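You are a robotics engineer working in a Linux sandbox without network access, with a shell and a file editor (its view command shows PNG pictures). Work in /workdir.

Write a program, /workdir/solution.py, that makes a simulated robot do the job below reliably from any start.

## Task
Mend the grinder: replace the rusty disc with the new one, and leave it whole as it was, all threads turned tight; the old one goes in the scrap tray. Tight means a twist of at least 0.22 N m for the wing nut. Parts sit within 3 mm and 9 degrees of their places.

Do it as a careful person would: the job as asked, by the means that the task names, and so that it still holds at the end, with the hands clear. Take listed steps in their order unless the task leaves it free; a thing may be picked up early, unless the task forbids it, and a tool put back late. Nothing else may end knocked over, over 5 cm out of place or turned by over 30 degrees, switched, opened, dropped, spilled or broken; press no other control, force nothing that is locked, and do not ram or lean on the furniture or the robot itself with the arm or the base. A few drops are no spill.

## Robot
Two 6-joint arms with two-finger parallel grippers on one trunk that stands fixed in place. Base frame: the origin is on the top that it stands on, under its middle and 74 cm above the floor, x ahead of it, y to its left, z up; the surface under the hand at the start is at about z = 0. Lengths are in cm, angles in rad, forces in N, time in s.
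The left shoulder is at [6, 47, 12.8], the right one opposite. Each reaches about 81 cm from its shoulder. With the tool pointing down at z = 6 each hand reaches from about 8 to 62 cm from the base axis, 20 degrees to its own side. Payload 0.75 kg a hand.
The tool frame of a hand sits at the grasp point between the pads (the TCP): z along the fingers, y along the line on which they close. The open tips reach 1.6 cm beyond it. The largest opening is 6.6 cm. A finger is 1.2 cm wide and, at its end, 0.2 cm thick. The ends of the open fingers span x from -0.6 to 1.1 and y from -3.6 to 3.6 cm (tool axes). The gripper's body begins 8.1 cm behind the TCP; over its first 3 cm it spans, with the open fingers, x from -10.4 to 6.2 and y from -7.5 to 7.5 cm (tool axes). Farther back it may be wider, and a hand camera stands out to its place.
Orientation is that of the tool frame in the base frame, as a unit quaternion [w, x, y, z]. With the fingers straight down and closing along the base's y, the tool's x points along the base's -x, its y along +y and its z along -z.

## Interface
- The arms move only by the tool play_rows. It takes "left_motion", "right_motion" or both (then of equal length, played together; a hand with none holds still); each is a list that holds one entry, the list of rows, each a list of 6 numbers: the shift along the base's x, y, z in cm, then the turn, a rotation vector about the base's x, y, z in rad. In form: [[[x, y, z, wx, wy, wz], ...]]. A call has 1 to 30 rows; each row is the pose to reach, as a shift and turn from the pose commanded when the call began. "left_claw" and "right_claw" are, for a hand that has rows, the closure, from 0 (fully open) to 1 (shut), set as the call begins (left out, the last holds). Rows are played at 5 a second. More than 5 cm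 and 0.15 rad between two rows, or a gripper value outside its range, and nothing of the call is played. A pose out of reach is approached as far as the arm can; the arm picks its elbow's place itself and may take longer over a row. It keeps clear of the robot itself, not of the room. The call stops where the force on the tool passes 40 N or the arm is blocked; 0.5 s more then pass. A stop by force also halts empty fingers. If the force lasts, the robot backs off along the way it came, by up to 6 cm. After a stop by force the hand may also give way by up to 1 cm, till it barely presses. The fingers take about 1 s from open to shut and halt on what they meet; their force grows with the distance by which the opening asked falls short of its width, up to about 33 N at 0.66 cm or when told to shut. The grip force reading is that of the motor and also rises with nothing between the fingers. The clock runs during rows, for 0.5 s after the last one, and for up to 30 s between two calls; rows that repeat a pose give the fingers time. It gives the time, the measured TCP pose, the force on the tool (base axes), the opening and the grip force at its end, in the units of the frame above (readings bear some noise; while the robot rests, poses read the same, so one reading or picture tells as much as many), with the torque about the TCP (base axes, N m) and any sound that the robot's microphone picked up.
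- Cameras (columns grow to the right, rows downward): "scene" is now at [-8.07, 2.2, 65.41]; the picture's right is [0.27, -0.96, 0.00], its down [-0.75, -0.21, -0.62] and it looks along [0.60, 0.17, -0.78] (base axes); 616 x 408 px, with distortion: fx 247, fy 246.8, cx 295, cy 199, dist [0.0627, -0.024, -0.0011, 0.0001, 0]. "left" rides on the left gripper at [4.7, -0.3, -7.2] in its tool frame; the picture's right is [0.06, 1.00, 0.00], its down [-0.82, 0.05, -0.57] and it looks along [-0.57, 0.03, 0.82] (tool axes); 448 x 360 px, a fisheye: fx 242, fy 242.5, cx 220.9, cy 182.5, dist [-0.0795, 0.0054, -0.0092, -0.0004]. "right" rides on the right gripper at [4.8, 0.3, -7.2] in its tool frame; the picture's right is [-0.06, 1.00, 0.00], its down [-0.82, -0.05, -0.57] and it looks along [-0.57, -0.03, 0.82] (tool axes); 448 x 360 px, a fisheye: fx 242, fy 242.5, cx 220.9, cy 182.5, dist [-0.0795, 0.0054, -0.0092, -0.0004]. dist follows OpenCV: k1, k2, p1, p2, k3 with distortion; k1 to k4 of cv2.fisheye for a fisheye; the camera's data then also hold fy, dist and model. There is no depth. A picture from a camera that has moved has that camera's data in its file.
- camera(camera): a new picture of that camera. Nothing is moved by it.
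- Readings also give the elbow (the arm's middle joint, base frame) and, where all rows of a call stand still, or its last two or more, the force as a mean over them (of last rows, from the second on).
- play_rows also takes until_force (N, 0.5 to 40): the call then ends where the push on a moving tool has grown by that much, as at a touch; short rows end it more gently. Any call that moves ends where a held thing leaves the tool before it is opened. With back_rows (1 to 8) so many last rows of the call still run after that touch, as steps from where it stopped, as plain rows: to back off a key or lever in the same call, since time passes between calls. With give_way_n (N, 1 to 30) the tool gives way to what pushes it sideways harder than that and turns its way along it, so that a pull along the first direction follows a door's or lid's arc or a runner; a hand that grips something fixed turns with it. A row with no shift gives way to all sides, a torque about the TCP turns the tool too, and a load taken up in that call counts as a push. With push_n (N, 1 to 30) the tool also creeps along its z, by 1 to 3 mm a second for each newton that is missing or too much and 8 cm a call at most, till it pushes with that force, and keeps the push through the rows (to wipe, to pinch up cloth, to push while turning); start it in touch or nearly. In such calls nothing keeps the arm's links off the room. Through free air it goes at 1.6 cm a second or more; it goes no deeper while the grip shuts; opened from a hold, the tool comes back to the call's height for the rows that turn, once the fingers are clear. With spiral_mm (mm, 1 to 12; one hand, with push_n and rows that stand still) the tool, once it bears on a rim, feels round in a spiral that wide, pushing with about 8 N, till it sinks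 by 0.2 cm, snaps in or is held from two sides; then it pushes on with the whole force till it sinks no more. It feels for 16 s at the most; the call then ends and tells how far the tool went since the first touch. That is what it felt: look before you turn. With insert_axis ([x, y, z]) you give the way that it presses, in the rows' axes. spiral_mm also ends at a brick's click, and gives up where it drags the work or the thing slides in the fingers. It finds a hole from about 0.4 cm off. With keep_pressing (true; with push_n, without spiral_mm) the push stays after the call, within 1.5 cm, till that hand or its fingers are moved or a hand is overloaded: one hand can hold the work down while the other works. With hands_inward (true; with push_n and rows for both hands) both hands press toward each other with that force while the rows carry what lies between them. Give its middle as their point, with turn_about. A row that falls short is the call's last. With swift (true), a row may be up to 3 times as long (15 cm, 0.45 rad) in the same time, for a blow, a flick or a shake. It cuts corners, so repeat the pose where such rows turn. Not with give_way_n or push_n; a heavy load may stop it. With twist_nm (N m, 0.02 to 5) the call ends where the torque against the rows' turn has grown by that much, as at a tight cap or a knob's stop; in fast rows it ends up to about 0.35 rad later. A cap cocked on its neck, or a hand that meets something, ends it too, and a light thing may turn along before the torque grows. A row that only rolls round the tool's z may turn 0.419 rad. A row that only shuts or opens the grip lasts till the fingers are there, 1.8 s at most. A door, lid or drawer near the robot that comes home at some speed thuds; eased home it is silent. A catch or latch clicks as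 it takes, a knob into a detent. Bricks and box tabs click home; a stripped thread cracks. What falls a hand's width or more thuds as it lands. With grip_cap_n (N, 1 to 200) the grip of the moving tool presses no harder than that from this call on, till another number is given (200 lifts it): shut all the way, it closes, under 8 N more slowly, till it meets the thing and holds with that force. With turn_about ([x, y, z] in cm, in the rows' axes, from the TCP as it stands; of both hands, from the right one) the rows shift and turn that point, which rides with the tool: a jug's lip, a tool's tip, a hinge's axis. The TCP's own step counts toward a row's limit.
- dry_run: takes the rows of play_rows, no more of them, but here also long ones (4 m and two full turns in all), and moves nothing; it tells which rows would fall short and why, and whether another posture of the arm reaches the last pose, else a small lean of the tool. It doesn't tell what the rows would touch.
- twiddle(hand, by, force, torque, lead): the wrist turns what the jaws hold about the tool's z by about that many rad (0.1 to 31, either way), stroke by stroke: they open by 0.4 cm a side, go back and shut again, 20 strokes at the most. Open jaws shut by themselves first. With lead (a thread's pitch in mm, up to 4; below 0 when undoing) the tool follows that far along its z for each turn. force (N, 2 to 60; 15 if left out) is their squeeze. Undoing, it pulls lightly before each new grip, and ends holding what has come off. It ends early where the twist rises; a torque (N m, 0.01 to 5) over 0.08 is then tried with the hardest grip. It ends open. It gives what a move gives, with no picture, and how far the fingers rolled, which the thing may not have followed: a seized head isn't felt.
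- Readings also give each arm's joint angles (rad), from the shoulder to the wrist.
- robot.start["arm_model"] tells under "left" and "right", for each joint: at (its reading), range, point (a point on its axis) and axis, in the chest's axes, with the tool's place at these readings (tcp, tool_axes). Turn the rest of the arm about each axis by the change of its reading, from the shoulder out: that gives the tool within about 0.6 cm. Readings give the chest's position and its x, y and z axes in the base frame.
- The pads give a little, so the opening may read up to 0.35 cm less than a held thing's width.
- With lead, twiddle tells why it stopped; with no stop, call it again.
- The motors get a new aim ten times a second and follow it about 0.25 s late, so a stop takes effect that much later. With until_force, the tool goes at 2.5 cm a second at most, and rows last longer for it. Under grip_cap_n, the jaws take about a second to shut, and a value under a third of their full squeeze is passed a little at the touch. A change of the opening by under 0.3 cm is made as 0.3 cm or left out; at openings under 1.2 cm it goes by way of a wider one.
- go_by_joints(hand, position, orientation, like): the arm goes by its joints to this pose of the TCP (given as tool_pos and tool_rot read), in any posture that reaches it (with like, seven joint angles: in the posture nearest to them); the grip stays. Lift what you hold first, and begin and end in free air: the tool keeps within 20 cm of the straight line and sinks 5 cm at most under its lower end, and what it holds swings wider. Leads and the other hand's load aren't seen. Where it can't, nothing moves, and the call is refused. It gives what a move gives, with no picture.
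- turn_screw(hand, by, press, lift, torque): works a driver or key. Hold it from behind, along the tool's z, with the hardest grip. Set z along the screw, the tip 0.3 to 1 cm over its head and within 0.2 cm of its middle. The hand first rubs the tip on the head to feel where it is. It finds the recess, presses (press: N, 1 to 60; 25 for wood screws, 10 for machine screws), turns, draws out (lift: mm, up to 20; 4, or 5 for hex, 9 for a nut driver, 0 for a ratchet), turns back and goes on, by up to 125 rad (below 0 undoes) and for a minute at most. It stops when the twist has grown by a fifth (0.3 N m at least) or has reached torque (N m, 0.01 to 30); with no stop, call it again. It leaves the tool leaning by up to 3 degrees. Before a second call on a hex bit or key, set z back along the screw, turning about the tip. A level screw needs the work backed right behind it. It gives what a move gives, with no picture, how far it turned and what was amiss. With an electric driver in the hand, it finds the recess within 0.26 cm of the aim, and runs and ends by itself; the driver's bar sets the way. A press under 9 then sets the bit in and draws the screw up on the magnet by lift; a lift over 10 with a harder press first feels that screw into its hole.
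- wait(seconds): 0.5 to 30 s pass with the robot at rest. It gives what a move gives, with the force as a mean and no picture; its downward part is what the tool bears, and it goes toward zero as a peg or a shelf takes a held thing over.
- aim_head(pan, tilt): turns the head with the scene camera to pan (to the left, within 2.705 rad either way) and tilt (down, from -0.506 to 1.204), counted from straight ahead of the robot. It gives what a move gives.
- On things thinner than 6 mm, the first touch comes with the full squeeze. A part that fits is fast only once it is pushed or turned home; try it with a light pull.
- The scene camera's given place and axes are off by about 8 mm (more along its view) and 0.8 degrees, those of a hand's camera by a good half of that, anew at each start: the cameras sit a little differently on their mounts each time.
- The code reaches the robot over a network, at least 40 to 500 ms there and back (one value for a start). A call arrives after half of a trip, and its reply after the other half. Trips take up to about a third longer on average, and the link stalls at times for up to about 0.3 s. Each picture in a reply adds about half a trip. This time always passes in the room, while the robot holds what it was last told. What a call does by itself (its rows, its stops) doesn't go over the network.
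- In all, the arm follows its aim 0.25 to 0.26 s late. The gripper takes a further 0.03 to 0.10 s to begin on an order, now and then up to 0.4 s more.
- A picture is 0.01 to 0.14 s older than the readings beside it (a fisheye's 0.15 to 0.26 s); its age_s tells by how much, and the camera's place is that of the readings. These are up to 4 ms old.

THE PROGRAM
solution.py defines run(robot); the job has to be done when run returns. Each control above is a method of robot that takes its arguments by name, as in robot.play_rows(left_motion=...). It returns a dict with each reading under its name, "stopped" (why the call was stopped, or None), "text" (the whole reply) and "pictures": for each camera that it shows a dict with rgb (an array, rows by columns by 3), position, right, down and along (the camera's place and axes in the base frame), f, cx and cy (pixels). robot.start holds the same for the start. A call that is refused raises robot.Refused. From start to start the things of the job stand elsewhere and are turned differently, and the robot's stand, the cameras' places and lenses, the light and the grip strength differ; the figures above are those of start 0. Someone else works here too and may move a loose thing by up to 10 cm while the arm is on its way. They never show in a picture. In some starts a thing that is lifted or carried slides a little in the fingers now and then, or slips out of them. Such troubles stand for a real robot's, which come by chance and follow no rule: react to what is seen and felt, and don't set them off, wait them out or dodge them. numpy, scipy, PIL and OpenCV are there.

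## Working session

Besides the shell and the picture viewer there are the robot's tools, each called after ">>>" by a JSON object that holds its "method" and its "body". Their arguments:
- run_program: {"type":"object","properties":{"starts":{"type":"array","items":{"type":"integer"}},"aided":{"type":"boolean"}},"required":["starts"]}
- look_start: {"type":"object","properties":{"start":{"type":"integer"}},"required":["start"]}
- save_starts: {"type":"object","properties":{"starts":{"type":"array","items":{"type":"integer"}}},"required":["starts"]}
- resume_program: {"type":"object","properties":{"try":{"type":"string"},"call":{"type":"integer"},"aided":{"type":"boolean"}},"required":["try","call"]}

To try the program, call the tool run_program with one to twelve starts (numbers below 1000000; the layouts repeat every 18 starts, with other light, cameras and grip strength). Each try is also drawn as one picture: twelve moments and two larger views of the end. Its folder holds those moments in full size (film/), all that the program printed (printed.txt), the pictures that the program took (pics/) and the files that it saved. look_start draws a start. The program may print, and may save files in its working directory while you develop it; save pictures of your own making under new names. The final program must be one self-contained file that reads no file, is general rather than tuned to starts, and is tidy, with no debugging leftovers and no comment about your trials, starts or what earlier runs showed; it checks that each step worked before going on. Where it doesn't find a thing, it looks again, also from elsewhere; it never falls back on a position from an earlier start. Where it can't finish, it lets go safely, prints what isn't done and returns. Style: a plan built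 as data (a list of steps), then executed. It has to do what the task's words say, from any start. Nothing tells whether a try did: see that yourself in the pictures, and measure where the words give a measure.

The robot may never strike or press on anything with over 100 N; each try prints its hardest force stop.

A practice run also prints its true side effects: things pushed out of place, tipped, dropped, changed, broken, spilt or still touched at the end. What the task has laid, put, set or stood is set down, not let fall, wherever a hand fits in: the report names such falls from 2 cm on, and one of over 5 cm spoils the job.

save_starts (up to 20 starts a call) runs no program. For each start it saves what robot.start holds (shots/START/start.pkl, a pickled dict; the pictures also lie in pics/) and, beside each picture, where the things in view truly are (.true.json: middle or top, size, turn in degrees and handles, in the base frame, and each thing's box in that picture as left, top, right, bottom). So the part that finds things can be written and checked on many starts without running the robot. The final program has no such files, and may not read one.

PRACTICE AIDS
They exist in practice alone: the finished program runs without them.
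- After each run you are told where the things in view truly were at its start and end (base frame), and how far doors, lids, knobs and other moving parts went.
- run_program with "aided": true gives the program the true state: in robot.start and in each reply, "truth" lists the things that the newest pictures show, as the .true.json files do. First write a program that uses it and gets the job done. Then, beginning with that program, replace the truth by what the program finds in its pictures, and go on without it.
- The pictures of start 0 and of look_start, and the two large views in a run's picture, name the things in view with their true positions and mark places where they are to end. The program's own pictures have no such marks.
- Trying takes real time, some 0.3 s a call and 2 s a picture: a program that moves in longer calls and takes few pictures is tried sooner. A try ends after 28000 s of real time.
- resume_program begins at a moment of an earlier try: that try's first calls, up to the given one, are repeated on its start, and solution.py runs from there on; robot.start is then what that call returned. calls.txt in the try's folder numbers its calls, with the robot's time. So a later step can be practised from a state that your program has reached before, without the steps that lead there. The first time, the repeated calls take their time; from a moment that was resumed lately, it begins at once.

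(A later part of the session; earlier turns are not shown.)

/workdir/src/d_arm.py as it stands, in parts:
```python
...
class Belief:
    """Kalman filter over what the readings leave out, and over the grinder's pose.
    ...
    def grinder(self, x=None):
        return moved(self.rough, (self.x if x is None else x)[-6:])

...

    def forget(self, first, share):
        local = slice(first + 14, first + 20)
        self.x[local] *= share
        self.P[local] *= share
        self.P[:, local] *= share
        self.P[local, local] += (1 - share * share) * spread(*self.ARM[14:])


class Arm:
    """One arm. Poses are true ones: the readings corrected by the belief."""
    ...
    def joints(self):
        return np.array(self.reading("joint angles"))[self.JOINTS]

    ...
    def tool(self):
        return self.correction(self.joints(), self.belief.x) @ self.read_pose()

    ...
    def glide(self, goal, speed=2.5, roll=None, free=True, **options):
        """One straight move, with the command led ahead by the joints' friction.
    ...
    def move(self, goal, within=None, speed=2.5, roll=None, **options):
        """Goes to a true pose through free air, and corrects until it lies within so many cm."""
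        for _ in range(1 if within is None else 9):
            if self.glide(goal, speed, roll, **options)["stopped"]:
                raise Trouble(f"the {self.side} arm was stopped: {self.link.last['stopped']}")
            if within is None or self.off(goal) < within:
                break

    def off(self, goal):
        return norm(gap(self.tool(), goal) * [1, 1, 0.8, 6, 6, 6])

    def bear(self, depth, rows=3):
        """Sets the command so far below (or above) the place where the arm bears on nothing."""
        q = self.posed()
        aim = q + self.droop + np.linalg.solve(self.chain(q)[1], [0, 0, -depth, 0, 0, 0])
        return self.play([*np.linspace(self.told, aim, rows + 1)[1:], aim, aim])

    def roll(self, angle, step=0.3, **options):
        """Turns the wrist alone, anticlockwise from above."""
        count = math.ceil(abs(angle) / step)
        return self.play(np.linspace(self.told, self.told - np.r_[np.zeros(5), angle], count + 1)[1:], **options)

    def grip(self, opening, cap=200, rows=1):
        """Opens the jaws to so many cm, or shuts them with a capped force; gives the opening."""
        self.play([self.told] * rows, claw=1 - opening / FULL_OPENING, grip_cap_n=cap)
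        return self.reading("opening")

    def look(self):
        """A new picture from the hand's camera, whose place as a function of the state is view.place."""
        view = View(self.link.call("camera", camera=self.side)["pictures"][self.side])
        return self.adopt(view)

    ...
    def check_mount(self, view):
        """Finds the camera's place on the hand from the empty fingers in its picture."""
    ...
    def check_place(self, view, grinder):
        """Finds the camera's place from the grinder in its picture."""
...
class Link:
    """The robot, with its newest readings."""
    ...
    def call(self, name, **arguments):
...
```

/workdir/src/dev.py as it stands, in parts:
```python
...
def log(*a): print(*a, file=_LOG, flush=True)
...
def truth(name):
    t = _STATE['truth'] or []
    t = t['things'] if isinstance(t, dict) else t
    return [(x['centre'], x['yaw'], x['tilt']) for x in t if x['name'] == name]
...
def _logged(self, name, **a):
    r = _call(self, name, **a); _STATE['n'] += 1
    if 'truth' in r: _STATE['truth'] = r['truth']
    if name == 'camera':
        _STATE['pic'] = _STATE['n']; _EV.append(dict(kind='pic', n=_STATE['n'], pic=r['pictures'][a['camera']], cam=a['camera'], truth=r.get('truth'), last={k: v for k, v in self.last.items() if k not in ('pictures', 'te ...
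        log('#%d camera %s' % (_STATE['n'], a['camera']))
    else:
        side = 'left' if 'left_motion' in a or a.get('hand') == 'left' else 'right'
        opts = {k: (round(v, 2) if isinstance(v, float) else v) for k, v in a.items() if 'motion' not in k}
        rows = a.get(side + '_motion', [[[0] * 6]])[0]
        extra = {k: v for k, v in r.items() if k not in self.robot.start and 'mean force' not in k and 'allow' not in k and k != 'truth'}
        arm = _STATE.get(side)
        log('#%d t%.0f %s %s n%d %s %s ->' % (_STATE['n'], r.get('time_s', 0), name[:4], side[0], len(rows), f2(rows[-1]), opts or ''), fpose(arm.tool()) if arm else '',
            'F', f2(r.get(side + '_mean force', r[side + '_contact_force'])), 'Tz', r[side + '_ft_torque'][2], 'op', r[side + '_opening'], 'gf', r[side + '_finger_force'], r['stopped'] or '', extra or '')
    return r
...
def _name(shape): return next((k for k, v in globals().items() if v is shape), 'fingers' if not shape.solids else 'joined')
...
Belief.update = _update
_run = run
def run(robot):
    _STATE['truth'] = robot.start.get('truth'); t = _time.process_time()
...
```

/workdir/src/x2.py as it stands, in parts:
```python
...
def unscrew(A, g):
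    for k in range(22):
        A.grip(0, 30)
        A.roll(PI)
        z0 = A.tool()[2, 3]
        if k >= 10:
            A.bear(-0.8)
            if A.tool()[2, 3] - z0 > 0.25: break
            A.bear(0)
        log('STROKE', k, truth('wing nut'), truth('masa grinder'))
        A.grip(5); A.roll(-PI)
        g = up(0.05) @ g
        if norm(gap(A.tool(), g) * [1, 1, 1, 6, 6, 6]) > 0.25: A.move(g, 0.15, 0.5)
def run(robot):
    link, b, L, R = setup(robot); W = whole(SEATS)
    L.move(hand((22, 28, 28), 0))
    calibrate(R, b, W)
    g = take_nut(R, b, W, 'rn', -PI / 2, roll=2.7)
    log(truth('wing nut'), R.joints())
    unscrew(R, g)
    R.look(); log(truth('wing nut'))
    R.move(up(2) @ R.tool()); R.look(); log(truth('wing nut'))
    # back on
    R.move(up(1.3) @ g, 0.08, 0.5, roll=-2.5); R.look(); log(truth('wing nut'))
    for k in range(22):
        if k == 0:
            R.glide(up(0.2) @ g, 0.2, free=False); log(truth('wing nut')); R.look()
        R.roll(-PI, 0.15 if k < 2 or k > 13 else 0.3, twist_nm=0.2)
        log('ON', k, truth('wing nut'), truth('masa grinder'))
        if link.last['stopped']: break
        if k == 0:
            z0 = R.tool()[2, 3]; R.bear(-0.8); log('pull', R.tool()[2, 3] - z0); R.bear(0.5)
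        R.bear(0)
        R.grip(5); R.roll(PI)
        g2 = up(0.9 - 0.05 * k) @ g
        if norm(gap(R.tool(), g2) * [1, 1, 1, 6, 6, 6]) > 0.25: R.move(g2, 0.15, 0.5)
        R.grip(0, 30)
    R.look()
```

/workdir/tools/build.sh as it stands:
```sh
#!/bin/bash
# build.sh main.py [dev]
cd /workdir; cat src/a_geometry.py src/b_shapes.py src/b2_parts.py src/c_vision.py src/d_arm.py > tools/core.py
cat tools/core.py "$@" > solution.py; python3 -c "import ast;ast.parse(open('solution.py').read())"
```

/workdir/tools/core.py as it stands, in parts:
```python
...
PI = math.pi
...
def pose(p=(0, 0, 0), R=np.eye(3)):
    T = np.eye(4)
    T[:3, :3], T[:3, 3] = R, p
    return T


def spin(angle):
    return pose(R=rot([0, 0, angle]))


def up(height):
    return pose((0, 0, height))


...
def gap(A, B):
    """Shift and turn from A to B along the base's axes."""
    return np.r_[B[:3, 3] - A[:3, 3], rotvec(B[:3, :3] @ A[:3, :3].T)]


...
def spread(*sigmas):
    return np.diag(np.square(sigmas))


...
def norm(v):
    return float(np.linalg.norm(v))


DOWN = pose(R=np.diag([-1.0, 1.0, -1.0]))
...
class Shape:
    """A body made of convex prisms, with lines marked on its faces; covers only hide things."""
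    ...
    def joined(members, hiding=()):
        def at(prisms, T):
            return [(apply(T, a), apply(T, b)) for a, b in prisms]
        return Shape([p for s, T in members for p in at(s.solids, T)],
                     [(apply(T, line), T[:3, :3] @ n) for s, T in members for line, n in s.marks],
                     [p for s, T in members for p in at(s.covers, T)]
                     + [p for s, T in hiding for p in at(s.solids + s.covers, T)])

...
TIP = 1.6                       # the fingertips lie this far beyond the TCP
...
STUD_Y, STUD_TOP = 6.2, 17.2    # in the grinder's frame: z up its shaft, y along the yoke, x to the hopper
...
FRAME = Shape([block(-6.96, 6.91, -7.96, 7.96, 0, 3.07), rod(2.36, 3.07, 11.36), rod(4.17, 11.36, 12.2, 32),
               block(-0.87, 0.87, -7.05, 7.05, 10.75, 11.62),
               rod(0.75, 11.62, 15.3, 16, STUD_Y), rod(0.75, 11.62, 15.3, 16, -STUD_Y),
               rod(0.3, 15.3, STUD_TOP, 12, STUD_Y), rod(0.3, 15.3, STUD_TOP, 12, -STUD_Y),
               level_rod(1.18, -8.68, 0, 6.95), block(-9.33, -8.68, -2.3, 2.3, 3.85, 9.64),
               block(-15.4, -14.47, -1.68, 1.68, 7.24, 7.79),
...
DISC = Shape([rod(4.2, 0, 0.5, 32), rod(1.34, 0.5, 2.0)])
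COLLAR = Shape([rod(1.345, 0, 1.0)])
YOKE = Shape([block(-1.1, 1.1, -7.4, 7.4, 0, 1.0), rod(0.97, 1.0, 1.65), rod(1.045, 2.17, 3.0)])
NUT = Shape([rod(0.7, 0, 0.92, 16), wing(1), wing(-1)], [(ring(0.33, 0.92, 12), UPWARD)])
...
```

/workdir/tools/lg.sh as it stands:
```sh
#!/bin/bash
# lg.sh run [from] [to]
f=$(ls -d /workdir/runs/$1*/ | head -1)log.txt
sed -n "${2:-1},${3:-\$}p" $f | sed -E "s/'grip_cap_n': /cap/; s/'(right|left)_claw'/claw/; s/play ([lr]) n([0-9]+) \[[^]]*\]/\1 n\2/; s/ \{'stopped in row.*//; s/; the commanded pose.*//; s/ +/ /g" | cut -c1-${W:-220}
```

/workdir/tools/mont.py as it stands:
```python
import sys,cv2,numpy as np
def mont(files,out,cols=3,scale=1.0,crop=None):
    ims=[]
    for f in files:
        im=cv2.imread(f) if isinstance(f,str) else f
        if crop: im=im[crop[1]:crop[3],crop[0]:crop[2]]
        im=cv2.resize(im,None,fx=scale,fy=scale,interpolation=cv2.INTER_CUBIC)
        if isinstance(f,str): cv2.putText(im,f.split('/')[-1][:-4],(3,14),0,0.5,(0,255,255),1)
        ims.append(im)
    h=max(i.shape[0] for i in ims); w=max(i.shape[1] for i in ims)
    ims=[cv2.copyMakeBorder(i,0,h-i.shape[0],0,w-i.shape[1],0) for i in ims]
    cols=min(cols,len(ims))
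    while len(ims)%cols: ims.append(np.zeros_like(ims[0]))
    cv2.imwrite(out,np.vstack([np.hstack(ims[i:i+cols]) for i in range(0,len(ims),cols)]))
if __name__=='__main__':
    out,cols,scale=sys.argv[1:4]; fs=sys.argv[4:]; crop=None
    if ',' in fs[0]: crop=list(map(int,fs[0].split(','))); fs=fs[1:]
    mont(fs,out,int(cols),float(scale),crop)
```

```bash
cd /workdir; tools/lg.sh 016 14 | sed 's/(\[22.., 7.., 17.3\], -9..0, 0), //' | awk '/STROKE 9/{p=1} p||/STROKE/' | grep -v "claw: 0.24" | grep -v "op [45].[09]" | head -130
```

```text
STROKE 0 [([22.8, -5.2, 17.4], 89.0, 0)] [([20.0, 1.0, 8.6], -90.0, 0)]
STROKE 1 [([22.8, -5.2, 17.4], -92.0, 0)] [([20.0, 1.0, 8.6], -90.0, 0)]
STROKE 2 [([22.8, -5.2, 17.5], 87.0, 0)] [([20.0, 1.0, 8.6], -90.0, 0)]
STROKE 3 [([22.8, -5.2, 17.5], -95.0, 0)] [([20.0, 1.0, 8.6], -90.0, 0)]
STROKE 4 [([22.8, -5.2, 17.6], 83.0, 0)] [([20.0, 1.0, 8.6], -90.0, 0)]
STROKE 5 [([22.8, -5.2, 17.6], -111.0, 0)] [([20.0, 1.0, 8.6], -90.0, 0)]
STROKE 6 [([22.8, -5.2, 17.7], 67.0, 0)] [([20.0, 1.0, 8.6], -90.0, 0)]
STROKE 7 [([22.8, -5.2, 17.7], -114.0, 0)] [([20.0, 1.0, 8.6], -90.0, 0)]
STROKE 8 [([22.8, -5.2, 17.7], 65.0, 0)] [([20.0, 1.0, 8.6], -90.0, 0)]
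STROKE 9 [([22.8, -5.2, 17.8], -115.0, 0)] [([20.0, 1.0, 8.6], -90.0, 0)]
#54 t124 r n1 {cap30, claw: 1.0} -> [23.35 -5.78 18.67] lean 0.7 hd -91 F [0.63 1.08 0.59] Tz -0.01 op 1.22 gf 32.5 
#55 t126 r n11 -> [23.35 -5.65 18.72] lean 1.2 hd 89 F [0.10 1.10 0.60] Tz -0.04 op 1.22 gf 33.2 
#56 t128 r n5 -> [23.22 -5.83 18.75] lean 0.7 hd 89 F [-1.09 -1.03 -18.04] Tz -0.05 op 1.22 gf 33.4 
#57 t130 r n5 -> [23.22 -5.82 18.74] lean 0.8 hd 89 F [1.36 4.07 -1.45] Tz -0.07 op 1.22 gf 32.6 
STROKE 10 [([22.7, -5.4, 17.9], 65.0, 0)] [([19.9, 0.9, 8.6], -91.0, 0)]
#60 t136 r n1 {cap30, claw: 1.0} -> [23.24 -5.87 18.79] lean 0.7 hd -91 F [0.83 1.71 -0.12] Tz 0.0 op 1.22 gf 32.9 
#61 t139 r n11 -> [23.24 -5.87 18.83] lean 1.1 hd 88 F [2.00 2.90 -0.20] Tz -0.04 op 1.22 gf 33.0 
#62 t141 r n5 -> [23.10 -6.09 18.84] lean 1.2 hd 88 F [-1.28 -1.05 -18.89] Tz -0.03 op 1.22 gf 33.3 
#63 t143 r n5 -> [23.10 -6.08 18.84] lean 1.3 hd 88 F [1.17 4.13 -2.40] Tz -0.04 op 1.22 gf 32.7 
STROKE 11 [([22.9, 6.8, 17.3], -92.0, 0), ([22.5, -5.6, 17.9], -114.0, 0)] [([19.9, 0.7, 8.6], -92.0, 0)]
#69 t154 r n1 {cap30, claw: 1.0} -> [23.06 -5.66 18.90] lean 0.3 hd -90 F [-0.30 1.13 -0.23] Tz -0.02 op 1.18 gf 32.6 
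#70 t157 r n11 -> [23.14 -6.20 19.09] lean 0.7 hd 89 F [-3.70 -9.80 -0.30] Tz 0.04 op 1.18 gf 33.0 
#71 t159 r n5 -> [23.17 -6.31 19.66] lean 1.0 hd 89 F [-0.87 -2.14 -2.52] Tz 0.01 op 1.18 gf 33.0 
#72 camera right
[([22.9, 6.8, 17.3], -92.0, 0), ([22.6, -5.4, 18.7], 73.0, 1)]
#73 t161 r n6 -> [23.14 -6.42 21.47] lean 0.9 hd 89 F [0.60 1.20 0.30] Tz -0.05 op 1.18 gf 32.8 
#74 camera right
[([22.9, 6.8, 17.3], -92.0, 0), ([22.5, -5.5, 20.5], 73.0, 1)]
#75 t164 r n7 -> [23.20 -6.11 21.16] lean 0.7 hd 56 F [0.70 0.40 1.50] Tz 0.01 op 1.18 gf 33.1 
#76 t170 r n30 -> [23.34 -5.64 19.59] lean 0.1 hd -90 F [-0.90 0.50 -1.10] Tz -0.02 op 1.18 gf 32.6 
#77 t172 r n5 -> [23.26 -5.83 19.59] lean 0.6 hd -91 F [-0.50 -3.40 -2.90] Tz -0.03 op 1.18 gf 32.9 
#78 t174 r n5 -> [23.36 -5.68 19.57] lean 0.2 hd -91 F [0.30 0.80 -1.70] Tz 0.04 op 1.18 gf 33.2 
#79 camera right
[([22.9, 6.8, 17.3], -92.0, 0), ([22.8, -5.6, 18.6], -107.0, 0)]
#80 t177 r n10 -> [23.37 -5.66 19.19] lean 1.1 hd -91 F [1.50 1.90 8.90] Tz -0.02 op 1.18 gf 32.9 
[([22.9, 6.8, 17.3], -92.0, 0), ([22.9, -5.5, 18.2], -107.0, 1)]
#81 camera right
#82 t179 r n21 {'twist_nm': 0.2} -> [23.50 -5.71 19.23] lean 1.1 hd -109 F [1.80 2.70 6.10] Tz 0.01 op 1.18 gf 33.1 {'right hand out of reach, approached as far as the arm can': 'row 3 (row 3: joint 6 at its end (1 is at
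ON 0 [([22.9, 6.8, 17.3], -92.0, 0), ([22.9, -5.6, 18.2], -125.0, 1)] [([19.9, 0.7, 8.6], -92.0, 0)]
#83 t181 r n5 -> [23.49 -5.57 20.11] lean 1.6 hd -109 F [-0.74 -1.41 -2.63] Tz -0.03 op 1.18 gf 33.0 
pull 0.8853569272531736
#84 t183 r n5 -> [23.55 -5.41 20.12] lean 2.2 hd -109 F [0.79 1.91 0.40] Tz 0.03 op 1.18 gf 33.2 
#85 t184 r n5 -> [23.54 -5.29 20.40] lean 2.6 hd -109 F [-0.93 -1.89 -2.72] Tz 0.01 op 1.18 gf 32.8 
#93 t205 r n1 {cap30, claw: 1.0} -> [23.39 -5.76 19.22] lean 0.3 hd -91 F [-0.29 -0.45 -0.89] Tz 0.01 op 0.0 gf 25.3 
#94 t206 r n21 {'twist_nm': 0.2} -> [23.35 -5.75 19.23] lean 0.2 hd -109 F [0.30 0.50 -1.30] Tz 0.0 op 0.0 gf 24.8 {'right hand out of reach, approached as far as the arm can': 'row 3 (row 3: joint 6 at its end (1 is at 
ON 1 [([22.9, 6.8, 17.3], -92.0, 0), ([14.5, -10.6, 0.7], 34.0, 90)] [([19.9, 0.7, 8.6], -92.0, 0)]
#95 t208 r n5 -> [23.45 -5.78 19.26] lean 0.3 hd -109 F [-0.06 0.69 -2.31] Tz -0.01 op 0.0 gf 25.2 
#101 t224 r n1 {cap30, claw: 1.0} -> [23.43 -5.78 19.06] lean 0.4 hd -90 F [0.35 0.32 -0.59] Tz -0.01 op 0.0 gf 25.7 
#102 t226 r n11 {'twist_nm': 0.2} -> [23.48 -5.73 19.06] lean 0.4 hd -108 F [0.80 1.80 0.80] Tz -0.03 op 0.0 gf 25.6 {'right hand out of reach, approached as far as the arm can': 'row 2 (row 2: joint 6 at its end (1 is a
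ON 2 [([22.9, 6.8, 17.3], -92.0, 0), ([14.5, -10.6, 0.7], 34.0, 90)] [([19.9, 0.7, 8.6], -92.0, 0)]
#103 t227 r n5 -> [23.49 -5.73 19.08] lean 1.3 hd -108 F [-0.21 -0.50 -1.00] Tz 0.01 op 0.0 gf 25.2 
#108 t242 r n1 {cap30, claw: 1.0} -> [23.29 -5.78 18.95] lean 0.4 hd -91 F [0.12 -0.09 -0.60] Tz -0.02 op 0.0 gf 25.5 
#109 t243 r n11 {'twist_nm': 0.2} -> [23.37 -5.75 18.95] lean 0.7 hd -108 F [0.90 2.10 0.30] Tz 0.0 op 0.0 gf 25.5 {'right hand out of reach, approached as far as the arm can': 'row 2 (row 2: joint 6 at its end (1 is at 
ON 3 [([22.9, 6.8, 17.3], -92.0, 0), ([14.5, -10.6, 0.7], 34.0, 90)] [([19.9, 0.7, 8.6], -92.0, 0)]
#110 t245 r n5 -> [23.31 -5.72 19.00] lean 1.2 hd -108 F [0.16 0.34 -0.21] Tz 0.0 op 0.0 gf 25.7 
#115 t260 r n1 {cap30, claw: 1.0} -> [23.38 -5.68 19.05] lean 0.2 hd -90 F [-0.07 -0.80 -1.54] Tz -0.04 op 0.0 gf 23.8 
#116 t261 r n11 {'twist_nm': 0.2} -> [23.43 -5.62 19.08] lean 0.5 hd -109 F [0.20 1.10 -0.20] Tz -0.01 op 0.0 gf 23.6 {'right hand out of reach, approached as far as the arm can': 'row 2 (row 2: joint 6 at its end (1 is 
ON 4 [([22.9, 6.8, 17.3], -92.0, 0), ([14.5, -10.6, 0.7], 34.0, 90)] [([19.9, 0.7, 8.6], -92.0, 0)]
#117 t262 r n5 -> [23.44 -5.64 19.08] lean 0.5 hd -109 F [1.41 2.40 0.45] Tz 0.01 op 0.0 gf 23.7 
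#123 t279 r n1 {cap30, claw: 1.0} -> [23.35 -5.62 19.01] lean 0.6 hd -90 F [-0.43 -1.04 -0.74] Tz 0.0 op 0.0 gf 23.5 
#124 t280 r n11 {'twist_nm': 0.2} -> [23.38 -5.61 19.01] lean 0.6 hd -109 F [-0.10 0.10 0.10] Tz 0.0 op 0.0 gf 23.9 {'right hand out of reach, approached as far as the arm can': 'row 2 (row 2: joint 6 at its end (1 is at
ON 5 [([22.9, 6.8, 17.3], -92.0, 0), ([14.5, -10.6, 0.7], 34.0, 90)] [([19.9, 0.7, 8.6], -92.0, 0)]
#125 t282 r n5 -> [23.41 -5.64 19.03] lean 0.6 hd -109 F [-1.22 -3.09 -1.49] Tz -0.01 op 0.0 gf 23.2 
#133 t302 r n1 {cap30, claw: 1.0} -> [23.22 -5.80 18.89] lean 0.5 hd -91 F [-0.84 -2.01 -1.70] Tz 0.03 op 0.0 gf 22.7 
#134 t303 r n11 {'twist_nm': 0.2} -> [23.35 -5.73 18.91] lean 0.3 hd -108 F [0.70 2.20 0.40] Tz 0.01 op 0.0 gf 22.6 {'right hand out of reach, approached as far as the arm can': 'row 2 (row 2: joint 6 at its end (1 is at
ON 6 [([22.9, 6.8, 17.3], -92.0, 0), ([14.5, -10.6, 0.7], 34.0, 90)] [([19.9, 0.7, 8.6], -92.0, 0)]
#135 t305 r n5 -> [23.32 -5.79 18.93] lean 0.5 hd -109 F [-0.35 -1.52 -1.94] Tz 0.01 op 0.0 gf 22.4 
#142 t323 r n1 {cap30, claw: 1.0} -> [23.06 -5.66 18.90] lean 0.1 hd -90 F [-0.52 -0.85 -1.06] Tz 0.0 op 0.0 gf 25.7 
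#143 t324 r n11 {'twist_nm': 0.2} -> [23.35 -5.71 18.92] lean 0.5 hd -108 F [1.00 2.50 0.90] Tz 0.02 op 0.0 gf 26.0 {'right hand out of reach, approached as far as the arm can': 'row 2 (row 2: joint 6 at its end (1 is at
ON 7 [([22.9, 6.8, 17.3], -92.0, 0), ([14.5, -10.6, 0.7], 34.0, 90)] [([19.9, 0.7, 8.6], -92.0, 0)]
#144 t326 r n5 -> [23.36 -5.72 18.92] lean 0.5 hd -108 F [0.17 0.27 0.02] Tz -0.02 op 0.0 gf 25.6 
#149 t340 r n1 {cap30, claw: 1.0} -> [23.04 -5.56 18.86] lean 0.3 hd -91 F [0.30 1.24 0.17] Tz -0.01 op 0.0 gf 25.7 
#150 t342 r n11 {'twist_nm': 0.2} -> [23.30 -5.73 18.87] lean 0.2 hd -108 F [-0.20 -0.60 -0.50] Tz 0.01 op 0.0 gf 25.7 {'right hand out of reach, approached as far as the arm can': 'row 2 (row 2: joint 6 at its end (1 is
ON 8 [([22.9, 6.8, 17.3], -92.0, 0), ([14.5, -10.6, 0.7], 34.0, 90)] [([19.9, 0.7, 8.6], -92.0, 0)]
#151 t343 r n5 -> [23.29 -5.83 18.91] lean 0.4 hd -108 F [-1.30 -3.19 -1.98] Tz -0.01 op 0.0 gf 25.8 
#158 t362 r n1 {cap30, claw: 1.0} -> [23.08 -5.52 18.86] lean 0.3 hd -90 F [0.84 3.24 1.38] Tz 0.02 op 0.0 gf 26.0 
#159 t363 r n11 {'twist_nm': 0.2} -> [23.11 -5.78 18.90] lean 0.5 hd -108 F [0.00 0.20 1.50] Tz -0.01 op 0.0 gf 24.8 {'right hand out of reach, approached as far as the arm can': 'row 2 (row 2: joint 6 at its end (1 is a
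ON 9 [([22.9, 6.8, 17.3], -92.0, 0), ([14.5, -10.6, 0.7], 34.0, 90)] [([19.9, 0.7, 8.6], -92.0, 0)]
#160 t364 r n5 -> [23.13 -5.81 18.92] lean 0.5 hd -108 F [-0.93 -2.55 -2.25] Tz -0.01 op 0.0 gf 25.7 
#167 t383 r n1 {cap30, claw: 1.0} -> [23.07 -5.51 18.77] lean 0.5 hd -90 F [0.10 1.80 -0.58] Tz 0.02 op 0.0 gf 25.0 
#168 t384 r n11 {'twist_nm': 0.2} -> [23.22 -5.53 18.77] lean 0.6 hd -108 F [0.90 3.80 -0.90] Tz 0.01 op 0.0 gf 26.1 {'right hand out of reach, approached as far as the arm can': 'row 2 (row 2: joint 6 at its end (1 is a
ON 10 [([22.9, 6.8, 17.3], -92.0, 0), ([14.5, -10.6, 0.7], 34.0, 90)] [([19.9, 0.7, 8.6], -92.0, 0)]
#169 t386 r n5 -> [23.20 -5.53 18.80] lean 0.7 hd -108 F [0.19 1.58 -1.91] Tz -0.02 op 0.0 gf 25.8 
#175 t402 r n1 {cap30, claw: 1.0} -> [23.07 -5.72 18.61] lean 0.5 hd -90 F [0.46 1.08 -0.16] Tz 0.05 op 0.51 gf 33.3 
#176 t404 r n11 {'twist_nm': 0.2} -> [23.22 -5.58 18.63] lean 0.6 hd -108 F [-1.10 -2.20 -0.70] Tz -0.01 op 0.0 gf 25.3 stopped in row 3 (right hand): the held thing left the tool
ON 11 [([23.0, 6.8, 17.3], -92.0, 0), ([14.5, -10.6, 0.7], 34.0, 90)] [([19.9, 0.7, 8.6], -92.0, 0)]
#177 camera right
cpu 2.2757220599999997
belief [0.00 0.00 0.00 0.00 0.00 0.00 0.00 0.00 0.00 0.00 0.00 0.00 0.00 0.00 0.00 0.00 0.00 0.00 0.00 0.00] [0.16 0.34 -0.14 -3.01 0.24 0.61 0.28 -0.07 -0.36 0.20 0.74 -0.02 -0.33 0.34 0.00 0.00 0.00 0.00 0.00 -0.00] [2
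```

```bash
cd /workdir && ls runs/016_start0/pics | grep png | tr '\n' ' '; P=runs/016_start0/pics; python3 tools/mont.py view/a.png 2 3.2 120,60,330,230 $(ls $P/*right.png | tail -5 | head -4)
```

```text
000_left.png 000_right.png 000_scene.png 004_right.png 007_right.png 010_right.png 015_right.png 095_right.png 097_right.png 103_right.png 105_right.png 215_right.png 
```

View /workdir/view/a.png

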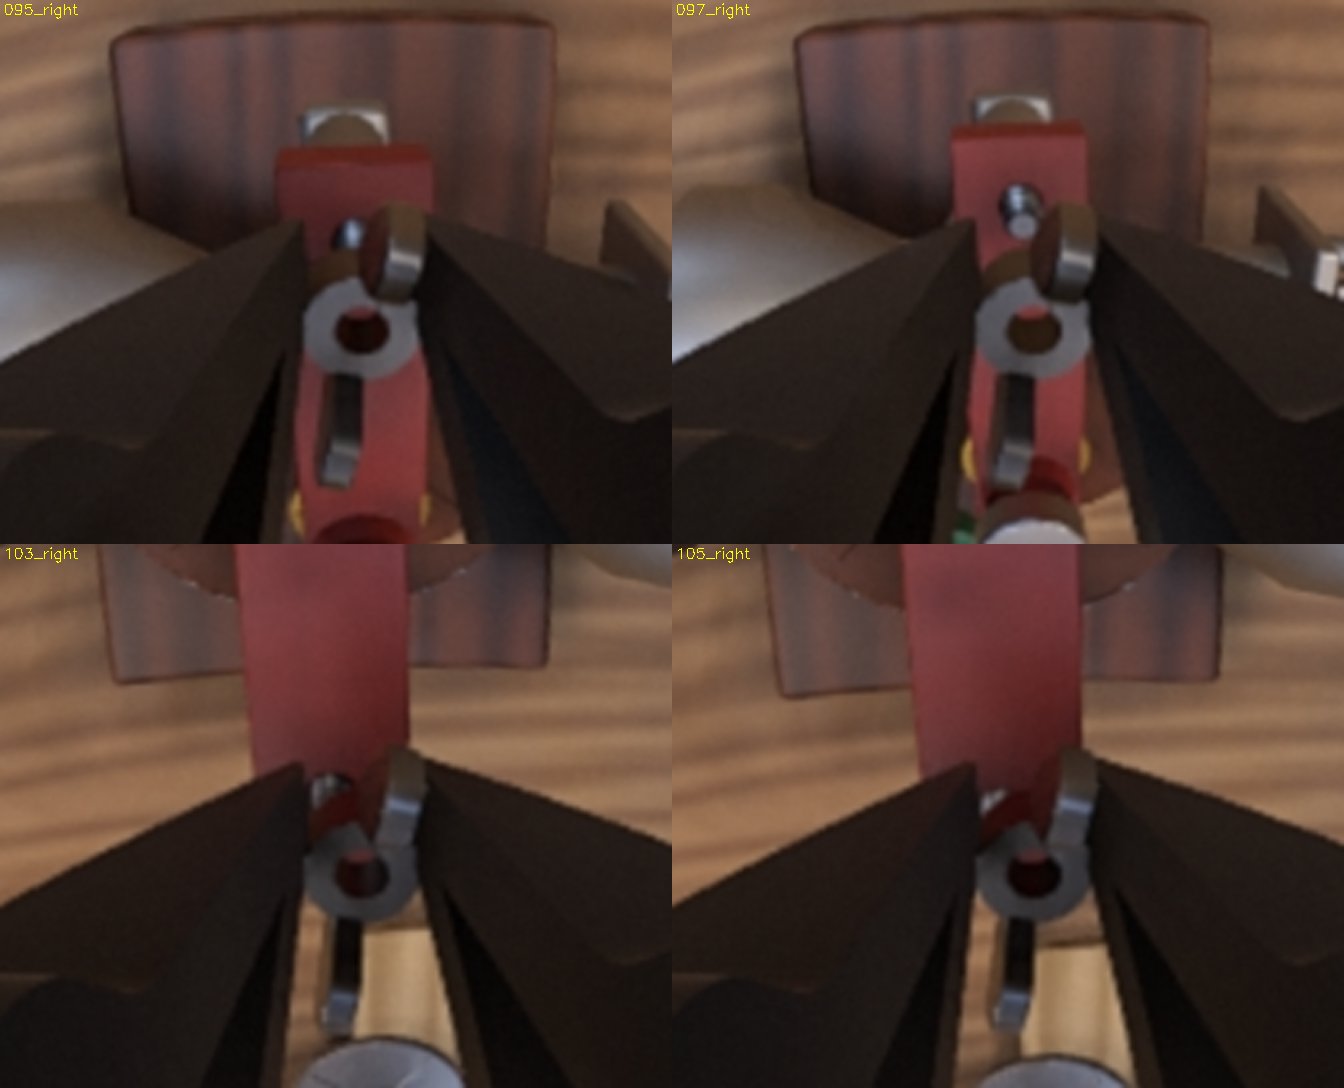

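```bash
cd /workdir && python3 - <<'EOF'
s=open('src/d_arm.py').read()
s=s.replace('''    def forget(self''','''    def unsettle(self, shift):
        """The grinder stands loose: it may have been nudged by about so many cm."""
        self.P[-6:, -6:] += spread(shift, shift, 0, 0, 0, shift / 8)

    def forget(self''')
open('src/d_arm.py','w').write(s)
s=open('src/dev.py').read()
s=s.replace('''_run = run
''','''def checkpoint(job, k):
    robot, job.link.robot = job.link.robot, None
    last = job.link.last; job.link.last = {a: v for a, v in last.items() if a != 'pictures'}
    pickle.dump((k, _dump(job)), open('cp_%03d.pkl' % _STATE['n'], 'wb')); job.link.robot, job.link.last = robot, last
    log('=== checkpoint after step', k, 'call', _STATE['n'])
import io, types
class _P(pickle.Pickler):
    def persistent_id(self, o):
        if isinstance(o, (type, types.FunctionType, Shape)):
            if isinstance(o, Shape):
                n = _name(o)
                return n if n in globals() else None
            if globals().get(o.__name__) is o and o.__module__ == __name__: return o.__name__
class _U(pickle.Unpickler):
    def persistent_load(self, n): return globals()[n]
def _dump(o):
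    f = io.BytesIO(); _P(f).dump(o); return f.getvalue()
def restore(robot, path):
    k, data = pickle.load(open(path, 'rb')); job = _U(io.BytesIO(data)).load(); job.link.robot = robot
    _STATE['n'] = int(path[-7:-4])
    for a in job.arms.values(): _STATE[a.side] = a
    return job, k
_run = run
''')
s=s.replace("extra = {k: v for k, v in r.items() if k not in self.robot.start and 'mean force' not in k and 'allow' not in k and k != 'truth'}",
 "extra = {k: v for k, v in r.items() if not k.startswith(('left_', 'right_', 'chest', 'head', 'stopped', 'stops')) and 'allow' not in k and k not in ('truth', 'text', 'pictures', 'time_s')}")
open('src/dev.py','w').write(s)
EOF
cat > src/x4.py <<'EOF'
def hand(p, yaw): return pose(p) @ spin(yaw) @ DOWN
class Part:
    def __init__(self, name, shape, seat, period, width, tip, ahead):
        self.name, self.shape, self.seat, self.period, self.width = name, shape, seat, period, width
        self.grasp = spin(PI / 2) @ pose((ahead, 0, tip + TIP)) @ DOWN
        self.seated = True; self.place = None
class Job:
    def __init__(self, robot):
        self.link = Link(robot); self.belief = Belief(); self.belief.rough = pose((22.8, 1, 0))
        self.arms = {s: Arm(self.link, self.belief, s) for s in ('left', 'right')}
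        self.parts = {p.name: p for p in (Part('rusty disc', DISC, up(12.2), PI / 2, 2.68, 1.0, 0.3), Part('brass collar', COLLAR, up(14.2), PI / 6, 2.7, 0.35, 0.3),
            Part('red yoke', YOKE, up(15.3), PI, 2.2, 0.3, 0.3), Part('left nut', NUT, pose((0, STUD_Y, 16.3)), PI, 1.3, 0.35, 0.05), Part('right nut', NUT, pose((0, -STUD_Y, 16.3)), PI, 1.3, 0.35, 0.05))}
    def grinder_shape(self): return Shape.joined([(FRAME, pose())] + [(p.shape, p.seat) for p in self.parts.values() if p.seated])
    def travel(self, arm, goal, within=None, roll=None):
        now = arm.tool()
        if norm(gap(now, goal)[:2]) > 1.5:
            top = 23
            if now[2, 3] < top - 1: arm.move(up(top - now[2, 3]) @ now)
            arm.move(up(max(top - goal[2, 3], 0)) @ goal, roll=roll); roll = None
        arm.move(goal, within, roll=roll)
    def park(self, side):
        arm = self.arms[side]; self.travel(arm, hand((22, 28 * arm.sign, 26), 0), roll=1)
    def calibrate(self, side):
        A = self.arms[side]; s = A.sign
        for p, yaw in (((-3.8, 3 * s, 25), 0), ((-0.8, 7 * s, 24), -1.4 * s), ((-1.8, 6 * s, 22), 0.6 * s)):
            A.move(self.belief.grinder() @ hand(p, yaw))
            v = A.look(); A.check_mount(v); A.check_place(v, self.grinder_shape())
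    def reach_for(self, arm, part, yaw, opening):
        def goal(): return self.belief.grinder() @ part.seat @ spin(yaw) @ part.grasp
        arm.grip(opening); self.belief.unsettle(0.1)
        self.travel(arm, up(3) @ goal()); arm.check_place(arm.look(), self.grinder_shape())
        arm.move(up(1.2) @ goal(), 0.15, 1); arm.check_place(arm.look(), self.grinder_shape())
        arm.move(goal(), 0.12, 0.5)
        return goal()
    def unscrew(self, side):
        A, part = self.arms[side], self.parts[side + ' nut']
        g = self.reach_for(A, part, PI if side == 'right' else 0, 5); log(A.joints())
        if A.joints()[5] < 0.2: A.roll(-PI, 0.4); g = g @ spin(PI)
        for k in range(22):
            A.grip(0, 30); A.roll(PI)
            z0 = A.tool()[2, 3]
            if k >= 11:
                A.bear(-0.5)
                if A.tool()[2, 3] - z0 > 0.15: break
                A.bear(0)
            log('STROKE', k, truth('wing nut'), truth('masa grinder'))
            A.grip(5); A.roll(-PI, 0.4)
            g = up(0.05) @ g
            if A.off(g) > 0.25: A.move(g, 0.15, 0.5)
        A.move(up(2) @ A.tool(), speed=0.5); A.look(); part.seated = False
    def lift(self, side, name):
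        A, part = self.arms[side], self.parts[name]
        g = self.reach_for(A, part, 0 if side == 'right' else PI, part.width + 1.6)
        A.grip(0, 30); A.look()
        A.glide(up(3.5) @ A.tool(), 0.4, free=False); A.look(); part.seated = False; log(truth(name))
    def put(self, side, name, x, y, z=0):
        A, part = self.arms[side], self.parts[name]
        part.place = pose((x, y, z)) @ spin(-PI / 2); g = part.place @ part.grasp
        self.travel(A, up(1.5) @ g, roll=1); A.look()
        A.glide(up(-0.6) @ g, 0.25, free=False, until_force=5); log('touch', A.tool()[2, 3] - g[2, 3])
        A.look(); A.grip(min(part.width + 2, 6)); A.look()
        for h, yaw in ((2, 0), (4, 0), (4, 0.8), (4, -0.8), (10, 0)):
            A.move(up(h) @ g @ spin(yaw)); A.look()
        log(truth(name if 'nut' not in name else 'wing nut'))
    def photos(self, side):
        A = self.arms[side]; s = A.sign; A.grip(6.6)
        for p, yaw in (((0, 0, 20), 0), ((0, 0, 18), 0), ((0, 0, 20), -1.57 * s), ((0, 0, 18), -1.57 * s), ((0, 0, 21), 0.8 * s), ((-4, 2 * s, 21), 0)):
            self.travel(A, self.belief.grinder() @ hand(p, yaw)); A.check_place(A.look(), self.grinder_shape())
    def new_photos(self):
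        A = self.arms['right']; c, yaw, tilt = truth('new disc')[0]
        for h, yaw in ((20, 0), (10, 0), (6, 0), (6, 1.2), (6, -1.2)):
            self.travel(A, hand(np.array(c) + [0, 0, h], yaw)); A.look()
RESUME = None
def run(robot):
    job, done = restore(robot, RESUME) if RESUME else (Job(robot), -1)
    plan = [('park', 'left'), ('calibrate', 'right'), ('unscrew', 'right'), ('put', 'right', 'right nut', 12, -17), ('park', 'right'),
            ('calibrate', 'left'), ('unscrew', 'left'), ('put', 'left', 'left nut', 12, 17), ('lift', 'left', 'red yoke'), ('put', 'left', 'red yoke', 12, 31), ('park', 'left'),
            ('photos', 'right'), ('lift', 'right', 'brass collar'), ('put', 'right', 'brass collar', 12, -25), ('photos', 'right'), ('park', 'right'),
            ('lift', 'left', 'rusty disc'), ('put', 'left', 'rusty disc', 28.2, 25.4, 0.4), ('park', 'left'), ('photos', 'right'), ('new_photos',), ('park', 'right')]
    for k, (name, *a) in enumerate(plan):
        if k > done:
            log('>>>', name, a); getattr(job, name)(*a); checkpoint(job, k)
    job.link.call('camera', camera='scene')
EOF
tools/build.sh src/x4.py src/dev.py
```

```text
(no output)
```

>>> {"method": "run_program", "body": {"starts": [0], "aided": true}}

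```text
start 0: the program ran to its end; ended at 717 s after 352 calls; force stops 1, the hardest at 61 N; side effects: mill scrap was pushed out of place; mill body was pushed out of place; picture: runs/017_start0/film.png
truly, at the start (base frame, cm): new disc middle [23.4, -28.4, 1.9], turned 97.0 degrees; brass collar middle [22.8, 1.0, 14.7], turned -90.0 degrees; red yoke middle [22.8, 1.0, 16.8], turned -90.0 degrees; wing nut middle [22.8, 7.2, 17.3], turned -90.0 degrees; wing nut middle [22.8, -5.2, 17.3], turned -90.0 degrees; rusty disc middle [22.8, 1.0, 13.2], turned -90.0 degrees; mill scrap top [28.2, 25.4, 0.4], turned -57.0 degrees; masa grinder middle [20.0, 1.0, 8.6], turned -90.0 degrees; spares board middle [28.9, -25.1, 0.5], turned -88.0 degrees; scrap tray middle [28.2, 25.4, 1.1], turned -57.0 degrees
truly, at the end (base frame, cm): new disc middle [23.4, -28.4, 1.9], turned 97.0 degrees; brass collar middle [27.6, 13.2, 14.7], turned 38.0 degrees; red yoke middle [27.6, 13.2, 16.8], turned 38.0 degrees; wing nut middle [22.7, 9.4, 17.3], turned -63.0 degrees; wing nut middle [11.8, -16.9, 1.0], turned -23.0 degrees; rusty disc middle [27.6, 13.2, 13.2], turned 38.0 degrees; mill scrap top [35.8, 28.1, 0.4], turned -43.0 degrees; spares board middle [28.9, -25.1, 0.5], turned -88.0 degrees; masa grinder middle [29.3, 10.9, 8.6], turned 38.0 degrees; scrap tray middle [35.8, 28.1, 1.1], turned -43.0 degrees; masa grinder leaflet middle [56.8, 38.2, 13.3], turned -83.0 degrees; pink t-shirt middle [58.6, -37.6, 3.3], its own corners (two of the hem, then the upper outer ends) [[49.3, -39.8, 0.6], [57.9, -41.7, 0.2], [66.4, -44.7, 0.2], [54.7, -28.3, 0.1]], the middle of its top edge [67.5, -34.1, 1.5], 22% lying open
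```

```bash
cd /workdir; W=170 tools/lg.sh 017 14 | grep -E "^(>>>|===|STROKE 1.|touch|\[|cpu| UPD)|stopped|sound|reach"
```

```text
=== checkpoint after step 1 call 8
>>> unscrew ['right']
[1.17 0.3 1.31 0.05 1.52 2.74]
STROKE 1 [([22.8, 7.2, 17.3], -90.0, 0), ([22.8, -5.2, 17.4], -93.0, 0)] [([20.0, 1.0, 8.6], -90.0, 0)]
STROKE 10 [([23.0, 7.1, 17.3], -91.0, 0), ([22.8, -5.3, 17.9], 66.0, 0)] [([20.1, 0.9, 8.6], -91.0, 0)]
STROKE 11 [([23.0, 7.0, 17.3], -91.0, 0), ([22.8, -5.4, 17.9], -114.0, 0)] [([20.1, 0.9, 8.6], -91.0, 0)]
=== checkpoint after step 2 call 71
>>> put ['right', 'right nut', 12, -17]
#76 t164 r n12 {'until_force': 5} -> [12.01 -17.11 1.73] lean 0.2 hd -0 F [0.00 -1.70 -1.00] Tz -0.07 op 1.22 gf 33.1 stopped in row 9 (right hand): the force on the tool
touch -0.21873330518679102
[([23.0, 7.0, 17.3], -91.0, 0), ([11.8, -16.9, 1.0], -23.0, 0)]
=== checkpoint after step 3 call 89
>>> park ['right']
=== checkpoint after step 4 call 92
>>> calibrate ['left']
=== checkpoint after step 5 call 98
>>> unscrew ['left']
[1.17 0.25 1.39 0. 1.49 2.71]
STROKE 1 [([24.3, 8.6, 17.3], -55.0, 0), ([11.8, -16.9, 1.0], -23.0, 0)] [([30.7, 11.0, 8.6], 46.0, 0)]
#116 t244 l n11 -> [23.05 6.94 18.52] lean 0.7 hd -4 F [0.20 -1.00 -0.40] Tz -0.03 op 0.0 gf 25.7 stopped in row 6 (left hand): the held thing left the tool
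#118 t248 l n8 -> [23.03 7.13 18.64] lean 1.1 hd 109 F [-1.30 4.50 -2.20] Tz -0.01 op 5.02 gf 0.0 {'left hand out of reach, approached as far as the arm can': 'row 6 (row
#123 t257 l n11 -> [22.94 6.84 18.70] lean 0.5 hd 53 F [-0.20 0.00 0.40] Tz -0.03 op 0.0 gf 17.2 stopped in row 3 (left hand): the held thing left the tool
#125 t260 l n8 -> [22.97 7.01 18.72] lean 0.4 hd 109 F [-1.10 3.80 -1.80] Tz -0.03 op 4.99 gf 0.0 {'left hand out of reach, approached as far as the arm can': 'row 3 (row
#128 t265 l n11 -> [22.82 7.03 18.55] lean 0.5 hd 53 F [-0.70 0.00 -0.70] Tz -0.01 op 0.0 gf 24.4 stopped in row 3 (left hand): the held thing left the tool
#130 t268 l n8 -> [22.90 7.27 18.57] lean 0.8 hd 109 F [-2.20 5.60 -2.10] Tz 0.0 op 5.02 gf 0.0 {'left hand out of reach, approached as far as the arm can': 'row 3 (row 3
STROKE 10 [([22.7, 9.4, 17.3], -63.0, 0), ([11.8, -16.9, 1.0], -23.0, 0)] [([29.3, 10.9, 8.6], 38.0, 0)]
=== checkpoint after step 6 call 169
>>> put ['left', 'left nut', 12, 17]
#173 t362 l n14 {'until_force': 5} -> [11.95 17.21 1.90] lean 0.2 hd 0 F [0.30 -0.80 0.80] Tz 0.07 op 0.0 gf 25.5 stopped in row 9 (left hand): the force on the tool chan
touch -0.05114286972120463
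[([22.7, 9.4, 17.3], -63.0, 0), ([11.8, -16.9, 1.0], -23.0, 0)]
=== checkpoint after step 7 call 186
>>> lift ['left', 'red yoke']
[([27.6, 13.2, 16.8], 38.0, 0)]
=== checkpoint after step 8 call 201
>>> put ['left', 'red yoke', 12, 31]
#206 t425 l n13 {'until_force': 5} -> [12.10 31.02 1.70] lean 0.4 hd -0 F [-0.10 1.10 3.00] Tz 0.02 op 0.0 gf 25.5 stopped in row 10 (left hand): the force on the tool ch
touch -0.19552920250011563
[([27.6, 13.2, 16.8], 38.0, 0)]
=== checkpoint after step 9 call 219
>>> park ['left']
=== checkpoint after step 10 call 222
>>> photos ['right']
=== checkpoint after step 11 call 238
>>> lift ['right', 'brass collar']
[([27.6, 13.2, 14.7], 38.0, 0)]
=== checkpoint after step 12 call 250
>>> put ['right', 'brass collar', 12, -25]
#255 t524 r n12 {'until_force': 5} -> [12.28 -24.95 1.67] lean 0.2 hd -0 F [-0.90 -1.50 6.60] Tz -0.01 op 0.0 gf 26.4 stopped in row 9 (right hand): the force on the tool
touch -0.2766721736445734
#257 t526 r n1 {cap200, claw: 0.29} -> [12.32 -25.98 1.75] lean 2.2 hd 1 F [-0.70 -9.45 13.17] Tz -0.01 op 2.78 gf 0.1 stopped in row 1 (right hand): the force on the too
[([27.6, 13.2, 14.7], 38.0, 0)]
=== checkpoint after step 13 call 268
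>>> photos ['right']
=== checkpoint after step 14 call 285
>>> park ['right']
=== checkpoint after step 15 call 288
>>> lift ['left', 'rusty disc']
[([27.6, 13.2, 13.2], 38.0, 0)]
=== checkpoint after step 16 call 301
>>> put ['left', 'rusty disc', 28.2, 25.4, 0.4]
#306 t625 l n14 {'until_force': 5} -> [28.41 25.32 3.69] lean 0.3 hd 0 F [-0.30 0.50 4.40] Tz 0.02 op 0.0 gf 25.6 stopped in row 7 (left hand): the force on the tool chan
touch 0.69123593977115
[([27.6, 13.2, 13.2], 38.0, 0)]
=== checkpoint after step 17 call 319
>>> park ['left']
=== checkpoint after step 18 call 322
>>> photos ['right']
=== checkpoint after step 19 call 338
>>> new_photos []
=== checkpoint after step 20 call 350
>>> park ['right']
=== checkpoint after step 21 call 351
cpu 12.160855716999999
```

```bash
cd /workdir && W=200 tools/lg.sh 017 | awk '/>>> calibrate \[.left/{p=1} /^#113/{exit} p'; W=200 tools/lg.sh 017 | grep -A3 -E "^#(76|255) "
```

```text
>>> calibrate ['left']
#93 t196 l n15 -> [19.27 3.52 24.42] lean 0.5 hd -0 F [-0.50 0.00 0.50] Tz 0.02 op 6.59 gf 0.1 
#94 camera left
 fit fingers score 0.93 n 153 strain 1.6 step [0.24 0.32 0.12 0.69 0.18 0.06] sd [0.01 0.01 0.03 0.33 0.27 0.20] 
 fit joined score 0.62 n 926 strain 1.7 step [-0.19 -0.12 0.40 -1.13 -0.31 -1.25] sd [0.02 0.02 0.02 0.08 0.08 0.08] [23.14 0.34 0.39] lean 1.2 hd -1
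#95 t202 l n21 -> [22.23 7.68 23.69] lean 0.9 hd -80 F [0.40 -0.50 -0.50] Tz 0.0 op 6.59 gf 0.0 
#96 camera left
 fit fingers score 0.97 n 153 strain 0.2 step [0.01 -0.00 -0.02 0.17 0.10 0.07] sd [0.01 0.01 0.02 0.30 0.25 0.18] 
 fit joined score 0.57 n 927 strain 2.8 step [-0.08 -0.28 -0.09 -0.16 0.14 -0.15] sd [0.02 0.02 0.02 0.07 0.07 0.07] [22.79 0.49 -0.14] lean 0.2 hd 0
#97 t209 l n26 -> [21.27 6.67 22.09] lean 0.6 hd 34 F [0.40 -2.40 0.80] Tz -0.02 op 6.59 gf 0.1 
#98 camera left
 fit fingers score 0.93 n 153 strain 0.4 step [0.02 -0.00 -0.01 0.08 0.13 0.04] sd [0.01 0.01 0.02 0.22 0.20 0.15] 
 fit joined score 0.65 n 933 strain 2.7 step [0.19 0.12 0.02 -0.07 -0.26 -0.01] sd [0.02 0.02 0.02 0.07 0.09 0.06] [23.26 0.80 -0.05] lean 0.3 hd -0
=== checkpoint after step 5 call 98
>>> unscrew ['left']
#99 t211 l n1 {cap200, claw: 0.24} -> [21.17 6.51 22.05] lean 0.5 hd 34 F [1.17 -3.10 1.22] Tz 0.02 op 4.99 gf 0.1 
#100 t214 l n15 -> [23.00 6.95 22.99] lean 0.3 hd 90 F [0.40 -1.80 1.30] Tz 0.03 op 4.99 gf 0.1 
#101 t216 l n6 -> [23.30 7.01 21.02] lean 0.1 hd 90 F [0.40 -1.60 -0.30] Tz 0.0 op 4.99 gf 0.0 
#102 camera left
 fit joined score 0.65 n 696 strain 0.6 step [-0.09 0.04 0.02 -0.10 -0.06 -0.12] sd [0.01 0.02 0.02 0.08 0.05 0.07] [23.00 0.74 -0.05] lean 0.1 hd -1
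#103 t219 l n6 -> [22.93 6.96 19.46] lean 0.5 hd 89 F [1.30 -2.40 1.50] Tz 0.01 op 4.99 gf 0.0 
#104 camera left
 fit joined score 0.64 n 736 strain 0.1 step [0.00 -0.02 0.01 -0.04 -0.01 -0.02] sd [0.01 0.02 0.01 0.07 0.05 0.06] [22.97 0.74 -0.05] lean 0.0 hd -0
#105 t222 l n7 -> [22.88 7.03 18.19] lean 0.4 hd 89 F [-1.70 3.00 -1.90] Tz 0.0 op 4.99 gf 0.0 
#106 t224 l n5 -> [22.93 6.97 18.24] lean 0.1 hd 89 F [-0.90 0.50 -0.30] Tz 0.02 op 4.99 gf 0.1 
[1.17 0.25 1.39 0. 1.49 2.71]
#107 t225 l n1 {cap30, claw: 1.0} -> [23.09 7.01 18.23] lean 0.2 hd 90 F [0.54 -0.97 -0.60] Tz 0.02 op 1.28 gf 32.9 
#108 t228 l n11 -> [21.97 6.19 18.29] lean 2.0 hd -88 F [-1.90 -8.50 -0.70] Tz 0.63 op 1.34 gf 32.9 
STROKE 0 [([21.9, 6.6, 17.3], 126.0, 0), ([11.8, -16.9, 1.0], -23.0, 0)] [([15.3, 4.9, 8.6], -140.0, 0)]
#109 t230 l n1 {cap200, claw: 0.24} -> [22.89 6.88 18.30] lean 1.0 hd -90 F [-0.44 -2.51 -1.59] Tz 0.0 op 5.02 gf 0.1 
#110 t232 l n8 -> [23.09 7.02 18.20] lean 0.1 hd 89 F [-0.70 -0.40 -0.80] Tz 0.02 op 5.02 gf 0.1 
#111 t234 l n1 {cap30, claw: 1.0} -> [22.00 6.66 18.23] lean 0.6 hd 92 F [-3.21 -0.37 -0.46] Tz 0.66 op 1.34 gf 33.3 
#112 t237 l n11 -> [24.39 8.08 18.27] lean 0.9 hd -86 F [0.10 9.50 -0.40] Tz 0.33 op 1.28 gf 32.4 
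STROKE 1 [([24.3, 8.6, 17.3], -55.0, 0), ([11.8, -16.9, 1.0], -23.0, 0)] [([30.7, 11.0, 8.6], 46.0, 0)]
#76 t164 r n12 {'until_force': 5} -> [12.01 -17.11 1.73] lean 0.2 hd -0 F [0.00 -1.70 -1.00] Tz -0.07 op 1.22 gf 33.1 stopped in row 9 (right hand): the force on the tool changed by as much as was ask
touch -0.21873330518679102
#77 camera right
#78 t166 r n1 {cap200, claw: 0.5} -> [12.03 -17.07 1.73] lean 0.0 hd -0 F [0.21 0.68 0.06] Tz 0.01 op 3.3 gf 0.1 
--
#255 t524 r n12 {'until_force': 5} -> [12.28 -24.95 1.67] lean 0.2 hd -0 F [-0.90 -1.50 6.60] Tz -0.01 op 0.0 gf 26.4 stopped in row 9 (right hand): the force on the tool changed by as much as was ask
touch -0.2766721736445734
#256 camera right
#257 t526 r n1 {cap200, claw: 0.29} -> [12.32 -25.98 1.75] lean 2.2 hd 1 F [-0.70 -9.45 13.17] Tz -0.01 op 2.78 gf 0.1 stopped in row 1 (right hand): the force on the tool passed its limit at 61 N (th
```

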